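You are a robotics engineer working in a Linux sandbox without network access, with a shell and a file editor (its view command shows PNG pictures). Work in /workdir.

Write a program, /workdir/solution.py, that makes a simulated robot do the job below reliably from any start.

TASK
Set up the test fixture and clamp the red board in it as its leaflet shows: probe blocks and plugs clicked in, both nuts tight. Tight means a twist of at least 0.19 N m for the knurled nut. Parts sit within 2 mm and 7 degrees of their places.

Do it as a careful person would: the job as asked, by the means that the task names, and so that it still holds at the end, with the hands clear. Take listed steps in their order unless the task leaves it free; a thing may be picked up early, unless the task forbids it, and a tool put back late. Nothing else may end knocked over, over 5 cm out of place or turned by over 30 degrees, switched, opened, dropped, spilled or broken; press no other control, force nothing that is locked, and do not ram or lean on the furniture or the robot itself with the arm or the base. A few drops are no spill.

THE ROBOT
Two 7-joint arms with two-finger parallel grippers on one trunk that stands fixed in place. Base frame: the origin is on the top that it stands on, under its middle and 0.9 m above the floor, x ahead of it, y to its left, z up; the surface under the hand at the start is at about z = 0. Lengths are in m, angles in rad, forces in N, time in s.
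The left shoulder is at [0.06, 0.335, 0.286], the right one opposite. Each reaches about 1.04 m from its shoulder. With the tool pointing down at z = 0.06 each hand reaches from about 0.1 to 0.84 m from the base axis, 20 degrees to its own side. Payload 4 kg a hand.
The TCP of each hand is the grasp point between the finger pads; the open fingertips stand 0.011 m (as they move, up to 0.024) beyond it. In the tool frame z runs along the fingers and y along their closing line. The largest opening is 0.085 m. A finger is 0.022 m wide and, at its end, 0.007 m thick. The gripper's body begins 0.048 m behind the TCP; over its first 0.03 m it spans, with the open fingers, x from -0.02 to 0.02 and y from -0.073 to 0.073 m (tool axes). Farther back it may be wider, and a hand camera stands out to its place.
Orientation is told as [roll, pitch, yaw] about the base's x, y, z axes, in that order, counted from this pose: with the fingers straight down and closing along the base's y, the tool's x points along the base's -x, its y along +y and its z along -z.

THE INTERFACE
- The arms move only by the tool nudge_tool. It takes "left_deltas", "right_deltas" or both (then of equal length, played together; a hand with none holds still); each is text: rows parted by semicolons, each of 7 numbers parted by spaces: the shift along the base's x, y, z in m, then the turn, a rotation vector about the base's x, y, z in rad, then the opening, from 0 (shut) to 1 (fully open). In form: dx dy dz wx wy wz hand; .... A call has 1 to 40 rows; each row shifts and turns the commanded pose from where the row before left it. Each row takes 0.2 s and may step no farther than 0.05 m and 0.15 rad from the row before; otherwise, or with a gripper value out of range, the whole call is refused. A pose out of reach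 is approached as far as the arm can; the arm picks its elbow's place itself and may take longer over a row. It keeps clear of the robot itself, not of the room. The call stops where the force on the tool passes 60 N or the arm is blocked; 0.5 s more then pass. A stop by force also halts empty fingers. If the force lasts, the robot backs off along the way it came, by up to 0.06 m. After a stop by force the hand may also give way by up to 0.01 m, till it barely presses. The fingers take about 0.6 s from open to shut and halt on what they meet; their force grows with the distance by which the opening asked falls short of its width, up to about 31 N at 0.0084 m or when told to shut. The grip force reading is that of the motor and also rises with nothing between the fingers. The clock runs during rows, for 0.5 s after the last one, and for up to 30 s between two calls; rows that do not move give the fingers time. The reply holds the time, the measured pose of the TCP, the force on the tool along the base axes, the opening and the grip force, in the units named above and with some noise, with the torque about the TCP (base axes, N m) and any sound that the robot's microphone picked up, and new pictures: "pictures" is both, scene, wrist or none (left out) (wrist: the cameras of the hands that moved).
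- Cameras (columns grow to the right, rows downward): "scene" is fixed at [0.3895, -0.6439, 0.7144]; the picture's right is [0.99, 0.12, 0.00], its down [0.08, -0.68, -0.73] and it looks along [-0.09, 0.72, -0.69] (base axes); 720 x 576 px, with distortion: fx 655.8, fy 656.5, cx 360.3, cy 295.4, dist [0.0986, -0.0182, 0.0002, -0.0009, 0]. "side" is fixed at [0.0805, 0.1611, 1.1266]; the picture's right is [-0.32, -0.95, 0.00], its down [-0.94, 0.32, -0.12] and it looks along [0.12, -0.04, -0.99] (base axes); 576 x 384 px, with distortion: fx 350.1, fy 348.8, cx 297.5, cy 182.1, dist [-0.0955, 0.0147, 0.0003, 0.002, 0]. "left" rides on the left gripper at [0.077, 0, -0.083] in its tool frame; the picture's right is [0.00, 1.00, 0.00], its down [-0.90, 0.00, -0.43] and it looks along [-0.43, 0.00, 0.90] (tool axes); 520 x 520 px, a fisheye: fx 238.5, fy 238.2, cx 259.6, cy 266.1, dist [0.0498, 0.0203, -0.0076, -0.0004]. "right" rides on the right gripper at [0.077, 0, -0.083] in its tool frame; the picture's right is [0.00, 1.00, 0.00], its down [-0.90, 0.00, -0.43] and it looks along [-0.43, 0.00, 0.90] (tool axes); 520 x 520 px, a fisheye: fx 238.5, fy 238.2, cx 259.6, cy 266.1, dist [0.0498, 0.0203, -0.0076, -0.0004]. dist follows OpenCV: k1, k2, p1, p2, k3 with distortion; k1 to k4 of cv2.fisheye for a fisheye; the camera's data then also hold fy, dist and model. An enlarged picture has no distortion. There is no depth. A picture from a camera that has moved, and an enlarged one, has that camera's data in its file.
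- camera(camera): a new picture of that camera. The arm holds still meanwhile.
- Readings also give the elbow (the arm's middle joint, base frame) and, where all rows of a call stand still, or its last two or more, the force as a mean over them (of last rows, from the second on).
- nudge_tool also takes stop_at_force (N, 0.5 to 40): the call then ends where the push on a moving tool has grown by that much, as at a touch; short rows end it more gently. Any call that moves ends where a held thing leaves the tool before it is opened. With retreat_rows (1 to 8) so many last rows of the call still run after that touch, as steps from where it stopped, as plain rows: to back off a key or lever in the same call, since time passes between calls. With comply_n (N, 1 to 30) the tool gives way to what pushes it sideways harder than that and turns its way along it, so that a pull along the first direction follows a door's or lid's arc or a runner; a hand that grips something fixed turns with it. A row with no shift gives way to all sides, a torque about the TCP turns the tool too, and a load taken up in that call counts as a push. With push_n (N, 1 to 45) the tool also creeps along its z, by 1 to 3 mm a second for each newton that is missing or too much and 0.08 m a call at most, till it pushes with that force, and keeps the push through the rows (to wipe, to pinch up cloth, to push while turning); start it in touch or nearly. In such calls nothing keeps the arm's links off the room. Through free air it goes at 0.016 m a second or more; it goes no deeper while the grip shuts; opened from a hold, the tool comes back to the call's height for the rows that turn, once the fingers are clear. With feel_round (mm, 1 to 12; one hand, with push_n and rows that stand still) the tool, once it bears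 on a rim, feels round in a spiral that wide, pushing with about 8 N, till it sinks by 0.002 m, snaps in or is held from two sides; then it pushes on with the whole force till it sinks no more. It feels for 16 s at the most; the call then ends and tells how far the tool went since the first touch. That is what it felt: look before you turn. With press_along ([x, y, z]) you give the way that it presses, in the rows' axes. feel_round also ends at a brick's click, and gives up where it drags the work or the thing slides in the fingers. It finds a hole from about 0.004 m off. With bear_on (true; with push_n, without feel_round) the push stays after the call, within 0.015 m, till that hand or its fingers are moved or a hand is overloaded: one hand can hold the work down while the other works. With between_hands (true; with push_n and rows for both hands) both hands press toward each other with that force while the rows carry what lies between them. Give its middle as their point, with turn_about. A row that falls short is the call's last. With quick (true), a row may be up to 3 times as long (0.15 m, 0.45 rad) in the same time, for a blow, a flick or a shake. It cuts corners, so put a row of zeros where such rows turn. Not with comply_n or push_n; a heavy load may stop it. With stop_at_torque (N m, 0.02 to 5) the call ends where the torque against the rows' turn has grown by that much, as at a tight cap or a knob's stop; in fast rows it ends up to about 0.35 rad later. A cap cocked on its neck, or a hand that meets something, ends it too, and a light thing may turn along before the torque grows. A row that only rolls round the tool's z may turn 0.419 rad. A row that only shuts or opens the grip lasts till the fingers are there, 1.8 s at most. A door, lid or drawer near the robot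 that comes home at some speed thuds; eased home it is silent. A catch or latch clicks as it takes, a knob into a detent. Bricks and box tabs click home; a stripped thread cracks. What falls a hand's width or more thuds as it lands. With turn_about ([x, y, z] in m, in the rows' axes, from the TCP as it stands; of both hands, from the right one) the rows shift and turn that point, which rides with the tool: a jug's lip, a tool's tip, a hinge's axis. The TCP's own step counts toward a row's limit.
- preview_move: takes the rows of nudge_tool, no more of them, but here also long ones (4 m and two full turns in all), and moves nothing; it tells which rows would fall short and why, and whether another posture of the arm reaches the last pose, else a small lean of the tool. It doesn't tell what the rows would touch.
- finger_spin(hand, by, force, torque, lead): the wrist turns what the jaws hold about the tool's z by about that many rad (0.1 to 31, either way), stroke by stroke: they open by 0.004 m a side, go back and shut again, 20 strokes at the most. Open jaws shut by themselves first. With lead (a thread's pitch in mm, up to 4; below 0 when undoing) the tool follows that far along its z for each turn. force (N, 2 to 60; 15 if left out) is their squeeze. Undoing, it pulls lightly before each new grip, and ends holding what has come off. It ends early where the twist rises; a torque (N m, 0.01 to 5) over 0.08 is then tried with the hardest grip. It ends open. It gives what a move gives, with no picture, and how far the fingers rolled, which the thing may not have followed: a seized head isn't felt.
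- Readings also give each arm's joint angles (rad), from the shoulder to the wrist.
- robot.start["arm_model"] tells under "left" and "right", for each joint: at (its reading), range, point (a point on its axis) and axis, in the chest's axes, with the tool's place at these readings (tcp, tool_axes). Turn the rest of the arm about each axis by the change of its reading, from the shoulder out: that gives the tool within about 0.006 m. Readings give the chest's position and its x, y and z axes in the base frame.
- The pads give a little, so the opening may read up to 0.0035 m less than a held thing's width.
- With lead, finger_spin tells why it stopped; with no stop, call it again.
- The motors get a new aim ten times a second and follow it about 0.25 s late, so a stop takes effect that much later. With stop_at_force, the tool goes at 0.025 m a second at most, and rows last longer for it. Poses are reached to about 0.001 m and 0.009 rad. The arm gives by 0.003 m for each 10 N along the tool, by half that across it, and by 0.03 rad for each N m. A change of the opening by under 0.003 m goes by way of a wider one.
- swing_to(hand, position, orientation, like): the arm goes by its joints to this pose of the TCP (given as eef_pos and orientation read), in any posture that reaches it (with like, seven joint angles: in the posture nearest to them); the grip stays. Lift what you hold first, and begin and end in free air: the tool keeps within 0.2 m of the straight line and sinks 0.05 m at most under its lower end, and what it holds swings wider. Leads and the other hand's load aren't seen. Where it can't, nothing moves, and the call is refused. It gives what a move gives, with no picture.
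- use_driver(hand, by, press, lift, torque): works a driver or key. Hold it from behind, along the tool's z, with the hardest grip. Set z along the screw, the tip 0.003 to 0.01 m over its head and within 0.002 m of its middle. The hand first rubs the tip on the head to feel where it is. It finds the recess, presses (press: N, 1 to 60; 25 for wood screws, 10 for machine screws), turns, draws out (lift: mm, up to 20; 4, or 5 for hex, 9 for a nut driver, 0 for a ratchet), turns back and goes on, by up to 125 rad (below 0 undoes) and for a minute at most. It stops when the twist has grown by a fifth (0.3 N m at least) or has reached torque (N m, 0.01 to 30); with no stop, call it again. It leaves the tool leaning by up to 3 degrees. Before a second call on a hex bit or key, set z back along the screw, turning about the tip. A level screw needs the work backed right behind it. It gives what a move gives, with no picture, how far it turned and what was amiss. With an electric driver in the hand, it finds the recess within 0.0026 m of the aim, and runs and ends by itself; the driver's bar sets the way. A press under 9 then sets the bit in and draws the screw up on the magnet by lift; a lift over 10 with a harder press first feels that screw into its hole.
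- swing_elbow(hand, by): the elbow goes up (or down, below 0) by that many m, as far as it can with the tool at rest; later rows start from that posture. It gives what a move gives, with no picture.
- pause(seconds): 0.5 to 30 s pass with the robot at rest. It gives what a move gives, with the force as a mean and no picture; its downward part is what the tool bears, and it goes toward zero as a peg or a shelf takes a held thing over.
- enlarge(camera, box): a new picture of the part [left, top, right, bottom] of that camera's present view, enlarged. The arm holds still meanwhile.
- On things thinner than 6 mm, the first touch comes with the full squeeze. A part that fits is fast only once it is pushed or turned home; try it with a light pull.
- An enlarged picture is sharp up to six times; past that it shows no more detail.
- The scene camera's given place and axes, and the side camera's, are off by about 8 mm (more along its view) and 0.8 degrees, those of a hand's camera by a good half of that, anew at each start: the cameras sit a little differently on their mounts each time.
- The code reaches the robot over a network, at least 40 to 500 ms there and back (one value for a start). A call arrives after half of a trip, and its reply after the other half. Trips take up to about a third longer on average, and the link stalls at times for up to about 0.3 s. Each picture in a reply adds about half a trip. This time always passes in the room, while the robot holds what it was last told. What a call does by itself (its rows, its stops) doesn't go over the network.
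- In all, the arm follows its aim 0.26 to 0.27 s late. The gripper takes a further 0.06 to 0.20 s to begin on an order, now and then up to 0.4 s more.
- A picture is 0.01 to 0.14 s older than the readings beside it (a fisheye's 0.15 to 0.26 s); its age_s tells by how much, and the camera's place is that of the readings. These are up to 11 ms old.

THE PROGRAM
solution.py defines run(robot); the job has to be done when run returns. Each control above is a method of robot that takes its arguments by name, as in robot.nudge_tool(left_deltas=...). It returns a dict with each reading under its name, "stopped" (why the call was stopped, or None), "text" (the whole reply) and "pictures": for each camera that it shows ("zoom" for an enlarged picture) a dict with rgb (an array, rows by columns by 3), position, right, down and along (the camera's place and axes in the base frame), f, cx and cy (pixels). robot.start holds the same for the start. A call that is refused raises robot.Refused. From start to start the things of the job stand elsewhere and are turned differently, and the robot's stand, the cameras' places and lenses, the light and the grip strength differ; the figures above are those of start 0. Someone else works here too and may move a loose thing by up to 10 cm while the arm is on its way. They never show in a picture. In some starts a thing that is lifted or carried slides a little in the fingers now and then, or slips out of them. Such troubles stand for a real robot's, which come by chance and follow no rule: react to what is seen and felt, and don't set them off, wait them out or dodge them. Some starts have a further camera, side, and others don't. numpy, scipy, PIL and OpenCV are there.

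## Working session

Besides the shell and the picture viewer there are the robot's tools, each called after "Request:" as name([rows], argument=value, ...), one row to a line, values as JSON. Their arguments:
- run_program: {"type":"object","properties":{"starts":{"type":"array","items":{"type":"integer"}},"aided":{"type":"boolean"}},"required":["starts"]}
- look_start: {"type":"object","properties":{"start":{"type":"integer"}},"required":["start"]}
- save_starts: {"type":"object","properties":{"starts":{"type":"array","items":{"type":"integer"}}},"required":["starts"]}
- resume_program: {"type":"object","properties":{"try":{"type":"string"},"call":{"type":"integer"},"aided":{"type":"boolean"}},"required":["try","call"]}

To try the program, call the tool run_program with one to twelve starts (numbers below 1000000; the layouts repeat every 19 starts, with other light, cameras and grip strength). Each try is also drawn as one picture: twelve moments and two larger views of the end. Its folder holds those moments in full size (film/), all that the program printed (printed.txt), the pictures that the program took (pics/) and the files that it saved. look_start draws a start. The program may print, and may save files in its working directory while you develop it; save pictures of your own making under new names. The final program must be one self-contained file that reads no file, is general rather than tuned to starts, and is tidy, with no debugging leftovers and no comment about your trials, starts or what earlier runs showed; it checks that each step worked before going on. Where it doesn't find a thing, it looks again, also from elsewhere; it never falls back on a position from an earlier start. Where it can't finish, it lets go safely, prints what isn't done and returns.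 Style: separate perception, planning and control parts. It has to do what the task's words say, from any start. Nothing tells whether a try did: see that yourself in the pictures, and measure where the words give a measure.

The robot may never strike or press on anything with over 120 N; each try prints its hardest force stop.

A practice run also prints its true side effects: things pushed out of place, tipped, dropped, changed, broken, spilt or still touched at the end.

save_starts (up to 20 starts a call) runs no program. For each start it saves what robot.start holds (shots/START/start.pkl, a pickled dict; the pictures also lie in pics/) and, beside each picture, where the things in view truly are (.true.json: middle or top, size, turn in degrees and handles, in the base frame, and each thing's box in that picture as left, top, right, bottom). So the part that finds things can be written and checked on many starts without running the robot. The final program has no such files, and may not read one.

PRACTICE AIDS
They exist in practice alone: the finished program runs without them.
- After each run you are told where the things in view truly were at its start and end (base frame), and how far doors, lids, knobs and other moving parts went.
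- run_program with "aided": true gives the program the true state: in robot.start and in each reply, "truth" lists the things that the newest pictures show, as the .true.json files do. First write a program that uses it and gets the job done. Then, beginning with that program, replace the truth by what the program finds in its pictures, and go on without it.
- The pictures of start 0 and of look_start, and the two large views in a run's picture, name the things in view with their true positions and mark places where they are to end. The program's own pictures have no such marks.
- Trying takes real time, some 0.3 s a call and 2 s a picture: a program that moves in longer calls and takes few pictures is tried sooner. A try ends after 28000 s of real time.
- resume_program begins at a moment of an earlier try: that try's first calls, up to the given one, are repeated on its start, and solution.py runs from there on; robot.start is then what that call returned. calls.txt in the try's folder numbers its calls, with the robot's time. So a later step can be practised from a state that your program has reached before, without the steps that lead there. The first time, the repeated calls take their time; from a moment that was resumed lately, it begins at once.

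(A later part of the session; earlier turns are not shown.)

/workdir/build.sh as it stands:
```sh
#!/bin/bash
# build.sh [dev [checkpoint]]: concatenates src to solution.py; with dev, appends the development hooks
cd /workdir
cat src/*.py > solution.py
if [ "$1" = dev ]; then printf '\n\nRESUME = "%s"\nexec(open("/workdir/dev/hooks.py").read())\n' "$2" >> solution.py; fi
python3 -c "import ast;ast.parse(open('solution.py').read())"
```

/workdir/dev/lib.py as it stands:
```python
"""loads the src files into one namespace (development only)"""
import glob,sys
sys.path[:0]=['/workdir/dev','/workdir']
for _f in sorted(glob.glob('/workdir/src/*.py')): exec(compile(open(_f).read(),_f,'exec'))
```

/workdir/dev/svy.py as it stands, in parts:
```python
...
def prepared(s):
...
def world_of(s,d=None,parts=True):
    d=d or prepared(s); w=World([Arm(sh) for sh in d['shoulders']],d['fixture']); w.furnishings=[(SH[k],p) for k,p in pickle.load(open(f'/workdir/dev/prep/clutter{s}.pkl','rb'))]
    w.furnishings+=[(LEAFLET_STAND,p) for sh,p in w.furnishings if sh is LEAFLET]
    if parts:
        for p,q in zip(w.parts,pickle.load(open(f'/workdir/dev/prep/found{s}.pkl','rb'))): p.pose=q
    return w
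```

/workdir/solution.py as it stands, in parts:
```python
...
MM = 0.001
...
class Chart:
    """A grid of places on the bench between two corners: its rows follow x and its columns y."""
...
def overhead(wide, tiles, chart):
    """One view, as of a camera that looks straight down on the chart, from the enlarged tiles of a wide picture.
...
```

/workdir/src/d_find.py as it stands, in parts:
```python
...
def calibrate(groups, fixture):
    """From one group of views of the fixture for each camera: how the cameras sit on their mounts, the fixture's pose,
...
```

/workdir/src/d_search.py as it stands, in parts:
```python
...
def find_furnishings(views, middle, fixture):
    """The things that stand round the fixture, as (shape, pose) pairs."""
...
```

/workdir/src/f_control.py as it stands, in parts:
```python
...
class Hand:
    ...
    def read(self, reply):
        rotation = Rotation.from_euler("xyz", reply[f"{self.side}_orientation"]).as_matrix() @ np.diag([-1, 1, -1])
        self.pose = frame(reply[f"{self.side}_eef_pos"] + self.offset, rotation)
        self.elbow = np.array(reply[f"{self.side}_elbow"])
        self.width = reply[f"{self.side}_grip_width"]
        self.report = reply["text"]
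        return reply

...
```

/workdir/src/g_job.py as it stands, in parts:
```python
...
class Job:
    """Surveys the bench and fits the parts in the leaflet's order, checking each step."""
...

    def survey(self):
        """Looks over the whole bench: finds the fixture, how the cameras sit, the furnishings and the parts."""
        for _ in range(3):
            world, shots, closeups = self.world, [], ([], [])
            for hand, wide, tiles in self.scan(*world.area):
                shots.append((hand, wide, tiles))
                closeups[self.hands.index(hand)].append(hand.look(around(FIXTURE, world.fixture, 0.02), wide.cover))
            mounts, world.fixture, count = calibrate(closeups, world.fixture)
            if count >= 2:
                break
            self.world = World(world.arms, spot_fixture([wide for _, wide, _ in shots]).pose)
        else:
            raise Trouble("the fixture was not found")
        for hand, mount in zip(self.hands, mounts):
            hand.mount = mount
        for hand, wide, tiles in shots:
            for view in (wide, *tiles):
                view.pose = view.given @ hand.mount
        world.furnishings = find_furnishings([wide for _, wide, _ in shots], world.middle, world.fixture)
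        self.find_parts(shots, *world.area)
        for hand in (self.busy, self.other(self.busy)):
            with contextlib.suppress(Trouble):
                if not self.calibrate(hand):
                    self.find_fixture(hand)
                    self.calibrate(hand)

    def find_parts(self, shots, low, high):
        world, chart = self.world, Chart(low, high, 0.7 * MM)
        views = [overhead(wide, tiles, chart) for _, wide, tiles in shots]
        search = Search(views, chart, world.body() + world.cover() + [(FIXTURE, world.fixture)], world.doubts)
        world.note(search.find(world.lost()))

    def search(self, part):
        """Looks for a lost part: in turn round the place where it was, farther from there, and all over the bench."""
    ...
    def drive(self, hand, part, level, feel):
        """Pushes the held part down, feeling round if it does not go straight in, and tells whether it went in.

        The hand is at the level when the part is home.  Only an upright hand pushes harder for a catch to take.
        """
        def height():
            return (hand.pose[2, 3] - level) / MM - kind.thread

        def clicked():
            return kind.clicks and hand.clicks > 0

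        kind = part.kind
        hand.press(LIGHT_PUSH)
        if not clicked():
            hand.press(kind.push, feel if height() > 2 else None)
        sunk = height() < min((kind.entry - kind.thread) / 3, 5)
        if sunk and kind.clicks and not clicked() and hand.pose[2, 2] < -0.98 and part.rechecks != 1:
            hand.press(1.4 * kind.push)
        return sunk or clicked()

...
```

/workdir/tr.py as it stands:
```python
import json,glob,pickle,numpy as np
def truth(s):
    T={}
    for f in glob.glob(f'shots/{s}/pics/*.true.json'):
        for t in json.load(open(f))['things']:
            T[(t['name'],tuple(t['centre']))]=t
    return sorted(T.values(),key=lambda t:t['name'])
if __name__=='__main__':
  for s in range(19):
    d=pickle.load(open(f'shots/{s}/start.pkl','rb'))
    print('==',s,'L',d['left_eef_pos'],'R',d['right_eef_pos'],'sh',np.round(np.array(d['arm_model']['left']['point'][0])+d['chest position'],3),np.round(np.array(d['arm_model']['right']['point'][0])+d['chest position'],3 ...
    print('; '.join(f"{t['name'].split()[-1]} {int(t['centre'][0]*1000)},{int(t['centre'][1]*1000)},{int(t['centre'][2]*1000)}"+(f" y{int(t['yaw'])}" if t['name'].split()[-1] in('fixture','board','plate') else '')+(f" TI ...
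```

```bash
cd /workdir; sed -n 331,600p src/e_plan.py; cat src/f_control.py
```

```text
def stop_cost(arm, poses, width, rise, solids):
    """The cost of coming down from the height rise to each of the poses, with the fingers opened to this width."""
    above = poses.copy()
    above[:, 2, 3] += rise
    strain = arm.strain(above)
    return arm.cost(poses, hand_balls(width), solids) + np.where(strain < 1, 0.5 * strain ** 2, np.inf)


def plan_transfer(arm, choices, kind, pose, goals, solids, seating, failed):
    """The cheapest transfer of a part, by one of the grips, to one of the goals, which differ by their yaw; or None.

    It costs more to hold the tool as in one of the failed (arm, pose) pairs.
    """
    def setbacks(poses):
        traces = [dot(poses[:, :3, :3], before[:3, :3]).sum(1) for other, before in failed if other is arm]
        return sum(trace > 1 + 2 * np.cos(0.4) for trace in traces)

    picks = np.array([pose @ grip.tool for grip in choices])
    costs = np.array([grip.cost for grip in choices]) + setbacks(picks)
    for opening in {grip.opening for grip in choices}:
        same = np.array([grip.opening == opening for grip in choices])
        costs[same] += stop_cost(arm, picks[same], opening, HOVER, solids)
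    best, rise = None, max(0.025, kind.entry * MM + STANDOFF)
    for k in np.argsort(costs):
        if costs[k] >= (best.cost if best else np.inf):
            break
        grip = choices[k]
        places = goals @ shifted(grip.tool, grip.short * Z)
        totals = costs[k] + stop_cost(arm, places, grip.width + PLAY_TO_LEAVE, rise, solids) + 0.5 * setbacks(places)
        totals += 0.03 * np.abs(arm.joints(places)[1][:, 4] - arm.joints(picks[[k]])[1][0, 4])
        if totals.min() < (best.cost if best else np.inf):
            best = Transfer(arm, seating, grip, picks[k], goals[totals.argmin()], totals.min())
    return best


def viewpoints(arm, target, distance, solids):
    """Tool poses whose camera looks straight at the target from this distance, and their costs."""
    leans = [0 * Z] + [size * turn(Z * k * np.pi / 4) @ X for size in (0.3, 0.6, 0.85) for k in range(8)]
    poses, costs = [], []
    for lean, k in itertools.product(leans, range(12)):
        rotation = turn(lean) @ turn(Z * k * np.pi / 6) @ TOOL_DOWN
        sight = rotation @ CAMERA[:3, 2]
        if sight[2] < -0.6:
            poses.append(frame(target - distance * sight - rotation @ CAMERA[:3, 3], rotation))
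            costs.append(0.5 * lean @ lean)
    poses = np.array(poses)
    return poses, costs + arm.cost(poses, hand_balls(FULL_OPENING), solids)


def sight(pose, places, solids):
    """How well, from 0 to 1, the camera of a hand at this pose sees each of the places."""
    camera = pose @ CAMERA
    eye = camera[:3, 3]
    distances = np.linalg.norm(places - eye, axis=1)
    seen = (places - eye) @ camera[:3, 2] > 0.56 * distances
    for shape, place in [*solids, (OPEN_FINGERS, pose)]:
        back = inverse(place)
        seen &= ~shape.hides(apply(back, places), apply(back, eye), margin=0.01)
    return seen * np.clip((0.64 - distances) / 0.15, 0, 1)


def choose_lookouts(poses, places, solids, times, used):
    """The indices of a few poses that together see each place so many times, from other sides than the used eyes."""
    sights = np.array([sight(pose, places, solids) for pose in poses])
    eyes = (poses @ CAMERA)[:, :3, 3]
    wanted, chosen = np.minimum(times, sights.sum(0)), []
    while len(chosen) < 8:
        fresh = np.ones(len(poses))
        for eye in used:
            fresh *= 1 - 0.5 * np.exp(-(np.linalg.norm(eyes - eye, axis=1) / 0.06) ** 2)
        for k in chosen:
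            fresh *= 1 - np.exp(-(np.linalg.norm(eyes - eyes[k], axis=1) / 0.1) ** 2)
        gains = fresh * (np.minimum(sights, wanted) * (1 + wanted)).mean(1)
        if gains.max() < 0.1:
            break
        chosen.append(gains.argmax())
        wanted = (wanted - sights[chosen[-1]]).clip(0)
    return chosen


class World:
    """What is known of the bench, and the plans that follow from it."""

    def __init__(self, arms, fixture):
        self.arms, self.fixture, self.middle = arms, fixture, frame(fixture[1, 3] * Y)
        self.area = apply(self.middle, WORK_AREA)
        self.parts = leaflet_steps()
        self.furnishings = [(BENCH, frame(0.22 * Z))]
        self.doubts, self.open_catches = [], 0
        self.parks = {arm: arm.parks([(BEYOND, self.middle)]) for arm in arms}

    def seat(self, part):
        return self.fixture @ part.home

    def known_parts(self, but=None):
        """The parts as (shape, pose) pairs."""
        return [(part.kind.shape, self.seat(part) if part.seated else part.pose)
                for part in self.parts if part is not but and part.pose is not None]

    def cover(self, but=None):
        """What may hide a part.  The furnishings are sunk a little, so as not to hide a thin thing that lies on them."""
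        return [(shape, shifted(pose, -2 * MM * Z)) for shape, pose in self.furnishings] + self.known_parts(but)

    def things(self, but=None):
        return [(FIXTURE, self.fixture)] + self.known_parts(but)

    def body(self, arm=None):
        return [(MAST, np.eye(4))] + [(OWN_BASE if each is arm else OTHER_BASE, frame(each.shoulder * [1, 1, 0]))
                                      for each in self.arms]

    def solids(self, arm, but=None):
        """All that an arm has to keep clear of.  The other arm is taken to have made way as far as it can."""
        other = self.arms[arm is self.arms[0]]
        return ([(BENCH, np.eye(4)), (BEYOND, self.middle)] + self.body(arm) + other.solids(self.parks[other][-1])
                + self.furnishings + self.things(but))

    def misfit(self, part):
        return part.misfit(inverse(self.fixture) @ part.pose)

    def in_place(self, part):
        """Whether a part stands in its seat, be it pushed home or not."""
        beside, above, angle = self.misfit(part)
        upright = angle < (0.25 if part.kind.round else 0.1)
        return part.seated or upright and beside < 5 * MM and above < 0.7 * part.kind.entry * MM

    def check_catches(self, heard, last):
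        """If fewer catches were heard to hold than should, has a part near the last one pushed home again.

        Those that cannot be made good, as a probe block under the board, are counted as open.
        """
        caught = [part for part in self.parts if part.kind.clicks and part.seated]
        covered = any(part.kind is BOARD and part.seated for part in self.parts)
        suspects = [part for part in caught if part.rechecks < 2 and not (covered and part.kind is BLOCK)]
        if suspects and heard + self.open_catches < len(caught):
            part = min(suspects, key=lambda part: part.rechecks + gap(part.home, last.home)[0])
            part.pose, part.fast, part.seated = self.seat(part), False, False
            part.rechecks += 1
        else:
            self.open_catches = len(caught) - heard
            for part in caught:
                part.rechecks = 0

    def lost(self):
        return [part for part in self.parts if part.pose is None]

    def lose(self, part):
        part.pose, part.vague, part.fast, part.seated = None, False, False, False

    def doubt(self, part):
        """Gives up a part's pose, and will trust a sighting at that place less."""
        self.doubts.append(apply(part.pose, part.kind.core))
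        part.place = self.doubts[-1] if part.place is None else part.place
        self.lose(part)

    def rivals(self, part):
        """Of each other sort that looks like this part, the loose one that is most likely to lie where it seems to."""
        others = [other for other in self.parts if other.sort in PALE and other.sort != part.sort and not other.seated]
        others.sort(key=lambda other: 0 if other.pose is None else -gap(other.pose, part.pose)[0])
        return {other.sort: other for other in others if part.sort in PALE}.values()

    def note(self, sightings):
        """Gives each lost part the best sighting of its sort."""
        for sighting in sightings:
            part = next((part for part in self.lost() if part.sort == sighting.sort), None)
            if part and distance_from(self.things(), apply(sighting.pose, part.kind.core)) > 1 * MM:
                part.pose = sighting.pose

    def transfer(self, part, pose, goals, seating, but, busy=None):
        """The cheapest transfer by either arm, or None.  It costs a little to change from the busy arm to the other."""
        for cramped in (False, True):
            choices = list(grips(part.kind, pose, goals[0], seating, cramped))
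            plans = [plan_transfer(arm, choices, part.kind, pose, goals, self.solids(arm, but), seating, part.failed_grips)
                     for arm in self.arms if choices]
            best = min(filter(None, plans), key=lambda plan: plan.cost + 0.25 * (plan.arm is not busy), default=None)
            if best and best.cost < 1:
                break
        return best

    def spots(self, part):
        """A few free places on the bench, well apart and near the fixture, on which to lay a part down."""
        places = Chart((0.16, -0.34), (0.54, 0.3), 0.02).points(0.008).reshape(-1, 3) + self.middle[:3, 3]
        space = distance_from(self.body() + self.furnishings + self.things(part), places) - part.kind.shape.reach
        merits = np.minimum(space, 0.06) - 0.1 * length_of(places - self.fixture[:3, 3]) - (space < 0)
        for _ in range(7):
            best = places[merits.argmax()]
            yield best[:2]
            merits[length_of(places - best) < 0.09] -= 1

    def set_downs(self, arm, part, hand, held, width):
        """The best few goals on the bench for a part that is held so by a hand at this pose, and keeps its tilt."""
        goals = np.vstack([restings(part.kind, (hand @ held)[:3, :3], spot) for spot in self.spots(part)])
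        costs = stop_cost(arm, goals @ inverse(held), width + PLAY_TO_LEAVE, 0.03, self.solids(arm))
        costs += [0.1 * gap(goal, hand @ held)[1] for goal in goals]
        return goals[np.argsort(costs)[:min(4, np.isfinite(costs).sum())]]

    def remainder(self, part, pose):
        """The cost of seating a part from a pose on the bench, for which it may first have to be turned up."""
        kind, quarters = part.kind, round(tilt(pose) / (np.pi / 2))
        plan = self.transfer(part, pose, equals(kind, self.seat(part)), True, part) if quarters < 2 else None
        if plan or not quarters:
            return plan.cost if plan else NO_WAY
        goals = restings(kind, ON_SIDE[0] if quarters > 1 else np.eye(3), apply(pose, kind.shape.middle)[:2])
        plan = self.transfer(part, pose, goals, False, part)
        return plan.cost + 1.5 + QUARTER_TURN * (quarters - 1) if plan else NO_WAY

    def detour(self, part, busy):
        """The cost of going by way of the bench, and the first transfer for that.

        The part is stood upright there if it can be.  Otherwise it is laid on its side, or just moved to a freer place.
        """
        kind, quarters, plans = part.kind, tilt(part.pose) / (np.pi / 2), [(np.inf, None)]
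        on_side = turn_onto(unit(part.pose[2, :3] * [kind.round, 1, 0] + 1e-6 * Y), Z)
        for rest in [np.eye(3)] * int(quarters < 1.5) + [on_side] * int(quarters > 0.5) + [part.pose[:3, :3]]:
            sectors = 1 if kind.round and rest[2, 2] > 0.9 else 4
            for goals in (some for spot in self.spots(part) for some in np.split(restings(kind, rest, spot), sectors)):
                first = self.transfer(part, part.pose, goals, False, part, busy)
                if first and first.cost < plans[0][0]:
                    plans.append((first.cost + self.remainder(part, first.goal), first))
                    plans.sort(key=lambda plan: plan[0])
                if plans[0][0] < max(1.2, QUARTER_TURN * quarters):
                    break
            if plans[0][0] < NO_WAY:
                break
        return plans[0]

    def plan(self, part, busy):
        """The next transfer of a part, or None.

        A vague part is first laid on the bench.  Of two like parts, each gets the seat that suits it better.
        """
        def direct(target, source):
            return self.transfer(target, source.pose, equals(target.kind, self.seat(target)), True, source, busy)

        def cost(plan):
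            return plan.cost if plan else 10

        best = direct(part, part)
        if best and self.in_place(part):
            return best
        if part.vague:
            return self.detour(part, busy)[1] or best
        for twin in self.parts:
            if twin is not part and twin.sort == part.sort and twin.pose is not None and not self.in_place(twin):
                swapped = direct(part, twin)
                if cost(swapped) + cost(direct(twin, part)) < cost(best) + cost(direct(twin, twin)) - 0.3:
                    best, part.pose, twin.pose, part.place, twin.place = swapped, twin.pose, part.pose, twin.place, part.place
        if cost(best) > 3:
            total, detour = self.detour(part, busy)
            if total + 1 < (best.cost if best else np.inf):
                return detour
        return best


# ======================================================================================================================
# Control: one hand, its fingers and its camera
# ======================================================================================================================

LIGHT_PUSH = 6
THREAD_PITCH = 1
# The twists, in N m, that a nut is given: the lower one if the pads slip at the higher.  Both exceed the 0.19 asked for.
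NUT_TWISTS = 0.3, 0.24


class Trouble(Exception):
    """A step did not go as planned."""


class Hand:
    """One arm with its gripper and its camera.

    held: the (shape, pose in the tool's frame) that it carries.
    catches: how many more catches were heard to take than to let go.  clicks: the same, for the push at hand.
    """

    def __init__(self, robot, side):
        self.robot, self.side = robot, side
        first, second = robot.start["arm_model"][side]["point"][:2]
        self.arm = Arm(np.array(robot.start["chest position"]) + [first[0], first[1], second[2]])
        self.lens = View(robot.start["pictures"][side])
        self.offset = (self.lens.given @ inverse(CAMERA))[:3, 3] - robot.start[f"{side}_eef_pos"]
        self.catches = self.clicks = 0
        self.read(robot.start)
        self.mount = np.eye(4)
        self.opening, self.held, self.gripped = FULL_OPENING, None, 0.0

    def read(self, reply):
        rotation = Rotation.from_euler("xyz", reply[f"{self.side}_orientation"]).as_matrix() @ np.diag([-1, 1, -1])
        self.pose = frame(reply[f"{self.side}_eef_pos"] + self.offset, rotation)
        self.elbow = np.array(reply[f"{self.side}_elbow"])
        self.width = reply[f"{self.side}_grip_width"]
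        self.report = reply["text"]
        return reply

    def call(self, control, **arguments):
        try:
            reply = control(**arguments)
        except self.robot.Refused as refusal:
            raise Trouble(f"the robot refused a call ({refusal})") from refusal
        sounds = " ".join(re.findall("heard:.*", reply["text"]))
        change = sounds.count("snap") - sounds.count("pop")
        self.catches, self.clicks = self.catches + change, self.clicks + change
        return reply

    def balls(self):
        return hand_balls(self.width, self.held)

    def solids(self):
        return self.arm.solids(self.pose, self.elbow)

    def load(self):
        """What the hand carries, as a list of (shape, pose) pairs."""
        return [(self.held[0], self.pose @ self.held[1])] if self.held else []

    def effort(self, goal):
        """How far the arm has to pan and the wrist to spin to come to the goal."""
        return np.abs(self.arm.state(goal) - self.arm.state(self.pose)) @ [2, 2, 2, 1, 1, 1]

    def play(self, poses, still=0, **options):
        """Moves through the poses, one row each, and then stands still for some rows.  Tells whether it got there."""
        steps = []
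        for before, after in zip([self.pose, *poses], poses):
            distance, angle = gap(after, before)
            count = 1 + int(max(distance / ROW_SHIFT, angle / ROW_TURN) / 1.13)
            steps += [np.r_[(after - before)[:3, 3], turn_vector(after[:3, :3] @ before[:3, :3].T)] / count] * count
        rows = [" ".join(f"{v:.5f}" for v in (*step, self.opening / FULL_OPENING)) for step in steps + [np.zeros(6)] * still]
        for first in range(0, len(rows), 40):
            options[f"{self.side}_deltas"] = "; ".join(rows[first:first + 40])
            if self.read(self.call(self.robot.nudge_tool, **options))["stopped"] or "out of reach" in self.report:
                return False
        return True

    def line(self, goal, pace=ROW_SHIFT):
        """Poses one row apart on the straight line to the goal."""
        shift, swing = goal[:3, 3] - self.pose[:3, 3], turn_vector(goal[:3, :3] @ self.pose[:3, :3].T)
        count = 1 + int(max(np.linalg.norm(shift) / pace, np.linalg.norm(swing) / ROW_TURN))
        return [frame(self.pose[:3, 3] + shift * k / count, turn(swing * k / count) @ self.pose[:3, :3])
                for k in range(1, count + 1)]

    def go(self, goal, pace=ROW_SHIFT, still=2, **options):
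        return self.play(self.line(goal, pace), still, **options)

    def settle(self, goal, **options):
        """Goes slowly to the goal, and tries again where the joints' friction leaves it well off."""
        for _ in range(3):
            if not self.go(goal, 0.01, **options):
                return False
            distance, angle = gap(self.pose, goal)
            if distance < 1.6 * MM and angle < 0.012:
                break
        return True

    def grip(self, opening):
        self.opening = opening
        self.play([], still=1)

    def press(self, force, feel=None):
        """Pushes straight down with this force, feeling round for an opening within that many millimetres."""
        options = {"feel_round": feel} if feel else {}
        self.play([], still=5, push_n=force, press_along=[0, 0, -1], **options)

    def holds(self, width):
        """Whether something about this wide is between the pads."""
        return "left the tool" not in self.report and abs(self.width - width) < 4.5 * MM

    def carries(self):
        return self.held is not None and self.holds(self.gripped)

    def check_hold(self):
        if not self.carries():
            raise Trouble("it slipped out of the fingers")

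    def tighten(self, level):
        """Runs the held nut down its thread and tells whether it came to the wanted twist.  The fingers end open.

        The hand is kept over the stud, and no lower than the level at which the nut is home.
        """
        x, y, _ = self.pose[:3, 3]
        for twist in np.repeat(NUT_TWISTS, 3).tolist():
            self.read(self.call(self.robot.finger_spin, hand=self.side, by=31, lead=THREAD_PITCH, torque=twist))
            self.opening = self.width
            if "torque asked" in self.report or "nothing" in self.report:
                break
            upright = turn_onto(self.pose[:3, 2], -Z) @ self.pose[:3, :3]
            self.go(frame([x, y, max(self.pose[2, 3], level + 1 * MM)], upright), 0.01)
        return "torque asked" in self.report

    def raise_elbow(self):
        """Brings the elbow back up, if it has swung aside."""
        short = self.arm.elbows(self.pose[None])[0, 2] - self.elbow[2]
        if short > 0.02:
            with contextlib.suppress(Trouble):
                self.read(self.call(self.robot.swing_elbow, hand=self.side, by=float(short)))

    def picture(self, box=None, cover=()):
        """A picture from the hand's camera, enlarged to the box if there is one."""
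        if box is None:
            picture = self.call(self.robot.camera, camera=self.side)["pictures"][self.side]
        else:
            picture = self.call(self.robot.enlarge, camera=self.side, box=[int(v) for v in box])["pictures"]["zoom"]
        view = View(picture, self.mount, cover, self.lens.white)
        self.pose = view.given @ inverse(CAMERA)
        view.cover.append((fingers(self.width), self.pose))
        return view

    def pixels(self, points):
        self.lens.pose = self.pose @ CAMERA @ self.mount
        return self.lens.project(points).clip(0, len(self.lens.rgb))

    def box(self, middle, half):
        middle = np.clip(middle, half, len(self.lens.rgb) - half)
        return (*(middle - half), *(middle + half))

    def look(self, points, cover=()):
        """An enlarged picture of the region that holds the points."""
        pixels, size = self.pixels(points), len(self.lens.rgb)
        half = np.clip(np.ptp(pixels, axis=0).max() / 2, size / 12, size / 2.5)
        return self.picture(self.box((pixels.min(0) + pixels.max(0)) / 2, half), cover)

    def tiles(self, points, cover=()):
        """Enlarged pictures that together show the points."""
        pixels = self.pixels(points)
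        low, extent = pixels.min(0) - 8, np.ptp(pixels, axis=0) + 16
        counts = np.ceil(extent / 190)
        sizes = extent / counts
        return [self.picture(self.box(low + (cell + 0.5) * sizes, max(45, sizes.max() / 2 + 6)), cover)
                for cell in np.unique((pixels - low) // sizes, axis=0)]
```

```bash
cd /workdir; python3 - <<'E'
p='src/g_job.py'
s=open(p).read()
s=s.replace("sunk = height() < min((kind.entry - kind.thread) / 3, 5)","sunk = height() < min((kind.entry - kind.thread) / (3 if kind.large else 2), 5)")
open(p,'w').write(s)
E
./build.sh; python3 dev/undef.py | grep -v "unused in"; cat dev/svy.py | head -60; ls dev/prep | head -50; du -sh runs dev; df -h /workdir /tmp | tail -2
```

```text
undefined []
unused ['run']
long lines []
"""loads collected survey pictures (development only)"""
from lib import *
import pickle,glob,time
from tr import truth
np.set_printoptions(precision=2,suppress=True,linewidth=200)
def mm(v): return np.round(np.asarray(v)*1000,1)
def dpose(a,b): return f"{mm(a[:3,3]-b[:3,3])} {np.round(np.degrees(turn_vector(a[:3,:3]@b[:3,:3].T)),1)}"
def unpack(d):
    g=d['given']; pic=dict(position=g[:3,3],right=g[:3,0],down=g[:3,1],along=g[:3,2],f=d['focal'][0],fy=d['focal'][1],cx=d['centre'][0],cy=d['centre'][1],rgb=cv2.imdecode(d['png'],1))
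    if d['fisheye'] is not None: pic.update(model='fisheye',dist=d['fisheye'])
    return View(pic,cover=[(Shape(boxes=b/MM,rounds=r/MM,pitch=50),p) for b,r,p in d['cover']],white=d['white'])
def load(s):
    d=pickle.load(open(sorted(glob.glob(f'/workdir/runs/*_start{s}/survey.pkl'))[-1],'rb'))
    d['shots']=[(side,unpack(w),[unpack(t) for t in ts],unpack(f)) for side,w,ts,f in d['shots']]
    return d
def true_fixture(s):
    F=[t for t in truth(s%19) if 'fixture' in t['name']][0]; return frame([*F['centre'][:2],0],turn(Z*np.radians(F['yaw'])))
def prepared(s):
    import os
    f=f'/workdir/dev/prep/{s}.pkl'; d=load(s)
    if not os.path.exists(f):
        os.makedirs('/workdir/dev/prep',exist_ok=True)
        pickle.dump(calibrate([[x[3] for x in d['shots'] if x[0]==side] for side in('left','right')],d['fixture']),open(f,'wb'))
    mounts,d['fixture'],d['n']=pickle.load(open(f,'rb')); d['mounts']=mounts
    for side,w,ts,f in d['shots']:
        for v in (w,*ts,f): v.pose=v.given@mounts[side=='right']
    for x in d['shots']: x[1].white=bench_white(x[1].rgb)
    d['area']=WORK_AREA+d['fixture'][1,3]*Y
    return d
KN={'plug':PLUG,'nut':NUT,'pin':PIN,'plate':PLATE,'block':BLOCK,'board':BOARD,'sleeve':SLEEVE,'post':POST}
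def overheads(d): d['chart']=Chart(*d['area'],0.7*MM); return [overhead(x[1],x[2],d['chart']) for x in d['shots']]
KNAME={v:k for k,v in KN.items()}
def body_of(d): return [(MAST,np.eye(4))]+[(OTHER_BASE,frame(sh*[1,1,0])) for sh in d['shoulders']]
def judge(s,sightings):
    T=[t for t in truth(s%19) if 'fixture' not in t['name']]; out=[]; low=(9,''); plug=False
    for score,kind,colour,pose in sightings:
        m=apply(pose,kind.shape.middle); c=[t for t in T if np.linalg.norm(m[:2]-t['centre'][:2])<0.012]
        ok=c and KN[c[0]['name'].split()[-1]] is kind
        if ok:
            t=c[0]; T.remove(t); e=mm(m-t['centre']); dy=(np.degrees(heading(pose[:3,0]))-t['yaw']+180/kind.yaws)%(360/kind.yaws)-180/kind.yaws if not kind.round else 0
            odd=np.abs(e).max()>3.2 or abs(dy)>4 or abs(np.degrees(tilt(pose))-t['tilt'])>5; low=min(low,(round(float(score),2),KNAME[kind]))
            if odd: out.append(f"{KNAME[kind]} {score:.2f} [{e} yaw{dy:.0f} tilt {np.degrees(tilt(pose)):.0f}/{t['tilt']}]")
        elif kind is PLUG and colour=='white' and not plug: plug=True; out.append(f"wplug {score:.2f} {mm(m).astype(int)[:2]}")
        elif score>0.38 or c: out.append(f"<{KNAME[kind]} {score:.2f} {mm(m).astype(int)} t{np.degrees(tilt(pose)):.0f}{' is '+c[0]['name'] if c else ''}>")
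    return f"{s} low {low} "+'; '.join(out)+(f" | MISSED {[(t['name'],t['centre']) for t in T]}" if T else '')
def tpose(th):
    kind=KN[th['name'].split()[-1]]; R=turn(Z*np.radians(th['yaw']))
    if th['tilt']>60: R=R@ON_SIDE[0]
    return kind,kind.shape.resting(R,*th['centre'][:2],th['foot_top_z'][0])
def crop(v,shape,pose,half=40,draw=True,k=3):
    c=v.project(apply(pose,shape.middle)); im=cv2.getRectSubPix(v.rgb,(2*half,2*half),tuple(map(float,c))); im=cv2.resize(im,None,fx=k,fy=k,interpolation=cv2.INTER_CUBIC)
    im=np.clip(im*(200/v.white),0,255).astype(np.uint8)
    if draw:
        for u in Outline(v,shape,pose).pixels: q=(u-c+half)*k-.5; cv2.circle(im,(int(q[0]*16),int(q[1]*16)),12,(0,255,0),-1,cv2.LINE_AA,4)
    return im
SH=[LEAFLET,BIN,SPOOL,LARGE_TRAY,SMALL_TRAY]
def world_of(s,d=None,parts=True):
    d=d or prepared(s); w=World([Arm(sh) for sh in d['shoulders']],d['fixture']); w.furnishings=[(SH[k],p) for k,p in pickle.load(open(f'/workdir/dev/prep/clutter{s}.pkl','rb'))]
    w.furnishings+=[(LEAFLET_STAND,p) for sh,p in w.furnishings if sh is LEAFLET]
    if parts:
0.pkl
1.pkl
10.pkl
11.pkl
12.pkl
13.pkl
14.pkl
15.pkl
16.pkl
17.pkl
18.pkl
2.pkl
3.pkl
4.pkl
5.pkl
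6.pkl
7.pkl
8.pkl
9.pkl
clutter0.pkl
clutter1.pkl
clutter10.pkl
clutter11.pkl
clutter12.pkl
clutter13.pkl
clutter14.pkl
clutter15.pkl
clutter16.pkl
clutter17.pkl
clutter18.pkl
clutter2.pkl
clutter3.pkl
clutter4.pkl
clutter5.pkl
clutter6.pkl
clutter7.pkl
clutter8.pkl
clutter9.pkl
fixy.pkl
found0.pkl
found1.pkl
found10.pkl
found11.pkl
found12.pkl
found13.pkl
found14.pkl
found15.pkl
found16.pkl
found17.pkl
found18.pkl
3.6G	runs
5.3M	dev
/dev/vda        252G  5.2G   77G   7% /
/dev/vda        252G  5.2G   77G   7% /
```

```bash
cd /workdir; cat > dev/t50.py <<'E'
from svy import *
import sys,lib,resource,tracemalloc
cv2.setNumThreads(1)
def rss(): return resource.getrusage(resource.RUSAGE_SELF).ru_maxrss//1024
s=int(sys.argv[1]); print('start',rss())
d=prepared(s); print('loaded',rss(), sum(len(x[2]) for x in d['shots'])); t=time.time(); w=world_of(s,d,False)
job=Job.__new__(Job); job.world=w
calibrate([[x[3] for x in d['shots'] if x[0]==side] for side in('left','right')],d['fixture']); print('calibrate',rss(),time.time()-t)
find_furnishings([x[1] for x in d['shots']], w.middle, w.fixture); print('furn',rss(),time.time()-t)
job.find_parts([(None,x[1],x[2]) for x in d['shots']],*w.area); print('parts',rss(),time.time()-t)
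E
OMP_NUM_THREADS=1 python3 dev/t50.py 0; OMP_NUM_THREADS=1 python3 dev/t50.py 2; ls runs | tail -14; ls runs/030*209* runs/030*211*; tail -3 runs/030*209*/printed.txt runs/030*211*/printed.txt
```

```text
start 95
loaded 178 44
calibrate 222 0.6577150821685791
furn 301 10.600251197814941
parts 415 100.90396547317505
start 95
loaded 177 44
calibrate 221 0.6068692207336426
furn 299 11.170273065567017
parts 415 92.04435467720032
028_start6
029_start6
030_start200
030_start201
030_start202
030_start203
030_start204
030_start205
030_start206
030_start207
030_start208
030_start209
030_start210
030_start211
runs/030_start209:
out.txt
pics
printed.txt
solution.py
start.pkl

runs/030_start211:
out.txt
pics
printed.txt
solution.py
start.pkltail: option used in invalid context -- 3
```

```bash
cd /workdir; for d in runs/030_* runs/022_*; do echo $d $(stat -c %y $d/solution.py | cut -c12-19) $(stat -c %y $d/pics | cut -c12-19) $(stat -c %y $d/printed.txt | cut -c12-19); done; head -5 runs/030_start210/out.txt | cut -c1-150; ps aux --sort=-rss | head -5 | cut -c1-200
```

```text
runs/030_start200 14:11:55 15:03:39 15:03:39
runs/030_start201 14:12:19 15:02:20 15:02:20
runs/030_start202 14:11:54 15:00:40 15:00:40
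runs/030_start203 14:12:18 15:00:18 15:00:18
runs/030_start204 14:12:19 14:59:07 14:59:07
runs/030_start205 14:12:47 15:03:49 15:03:49
runs/030_start206 14:12:43 15:02:51 15:02:51
runs/030_start207 14:11:55 14:57:58 14:57:58
runs/030_start208 14:12:47 15:04:10 15:04:10
runs/030_start209 14:12:18 14:15:05 14:12:19
runs/030_start210 14:11:54 14:59:48 14:59:48
runs/030_start211 14:12:43 14:15:20 14:12:44
runs/022_start100 03:45:24 04:22:21
runs/022_start101 03:45:24 04:25:57
runs/022_start102 03:45:25 04:18:16
runs/022_start103 03:45:26 04:18:46
[69 38s] calib [(array([-0.7, -0.5,  1.1]), array([ 5.6, -3.3, 15.4])), (array([ 4.4,  0.3, -8.2]), array([1.4, 2.1, 9.2]))] [-6.8  4.8  0. ] [0.  0. 
[69 38s] NOTE white-post:0.5 steel-pin:0.32 n 17 lost []
[79 78s] calib [(array([-1.9, -0.5,  0.5]), array([ 5.5,  0.2, 10.6]))] [-0.  -0.1  0. ] [0.  0.  0.3] n 5
[91 99s] calib [(array([ 2.4,  0.1, -7.8]), array([1.1, 6.7, 3.8]))] [ 0.6 -0.9  0. ] [0.  0.  0.2] n 5
[91 99s] PLAN red probe block L seat 0.61 lean 0 0 w 29.7 short 0 real 231
USER       PID %CPU %MEM    VSZ   RSS TTY      STAT START   TIME COMMAND
root         1  1.2  0.3  65948 13552 ?        S<Ll 12:31   2:01 /process_api --firecracker-init --addr 0.0.0.0:2024 --max-ws-buffer-size 32768 --block-local-connections --log-vsock-port 5002 --contro
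agent    23993  0.0  0.1   7112  4232 ?        R    15:10   0:00 ps aux --sort=-rss
agent    23995  0.0  0.0   7696  3340 ?        S    15:10   0:00 cut -c1-200stat: cannot statx 'runs/022_start100/pics': No such file or directory
stat: cannot statx 'runs/022_start101/pics': No such file or directory
stat: cannot statx 'runs/022_start102/pics': No such file or directory
stat: cannot statx 'runs/022_start103/pics': No such file or directory
```

```bash
cd /workdir; python3 - <<'E'
p='src/g_job.py'
s=open(p).read()
s=s.replace('''    def survey(self):
        """Looks over the whole bench: finds the fixture, how the cameras sit, the furnishings and the parts."""
''','''    def overview(self):
        """Looks over the whole bench, finds the fixture and learns roughly how the cameras sit.  Returns the shots."""
''')
s=s.replace('''                view.pose = view.given @ hand.mount
        world.furnishings = find_furnishings(''','''                view.pose = view.given @ hand.mount
        return shots

    def survey(self):
        """Finds the fixture, the furnishings and the parts, and calibrates the camera of each hand."""
        shots, world = self.overview(), self.world
        world.furnishings = find_furnishings(''')
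s=s.replace('''    def find_parts(self, shots, low, high):
        world, chart = self.world, Chart(low, high, 0.7 * MM)
        views = [overhead(wide, tiles, chart) for _, wide, tiles in shots]
''','''    def find_parts(self, shots, low, high):
        """Notes the lost parts that the shots show between two corners.  The shots are used up, to spare memory."""
        world, chart, views = self.world, Chart(low, high, 0.7 * MM), []
        while shots:
            _, wide, tiles = shots.pop(0)
            views.append(overhead(wide, tiles, chart))
''')
open(p,'w').write(s)
E
./build.sh; python3 dev/undef.py | grep -v "unused in"; tail -c 300 solution.py; grep -n "survey\|find_parts" dev/hooks.py | head
```

```text
undefined []
unused ['run']
long lines []
     print(f"Stopped ({trouble}).")
    job.withdraw()
    left = [part.name for part in job.world.parts if not part.seated]
    left += ["a catch that was heard to let go"] * job.world.open_catches
    print(f"Not done: {', '.join(left)}." if left else "Done: the board is clamped in the fixture.")
1:"""development hooks, exec'd after the program: logging, overlays, checkpoints, truth-based survey"""
```

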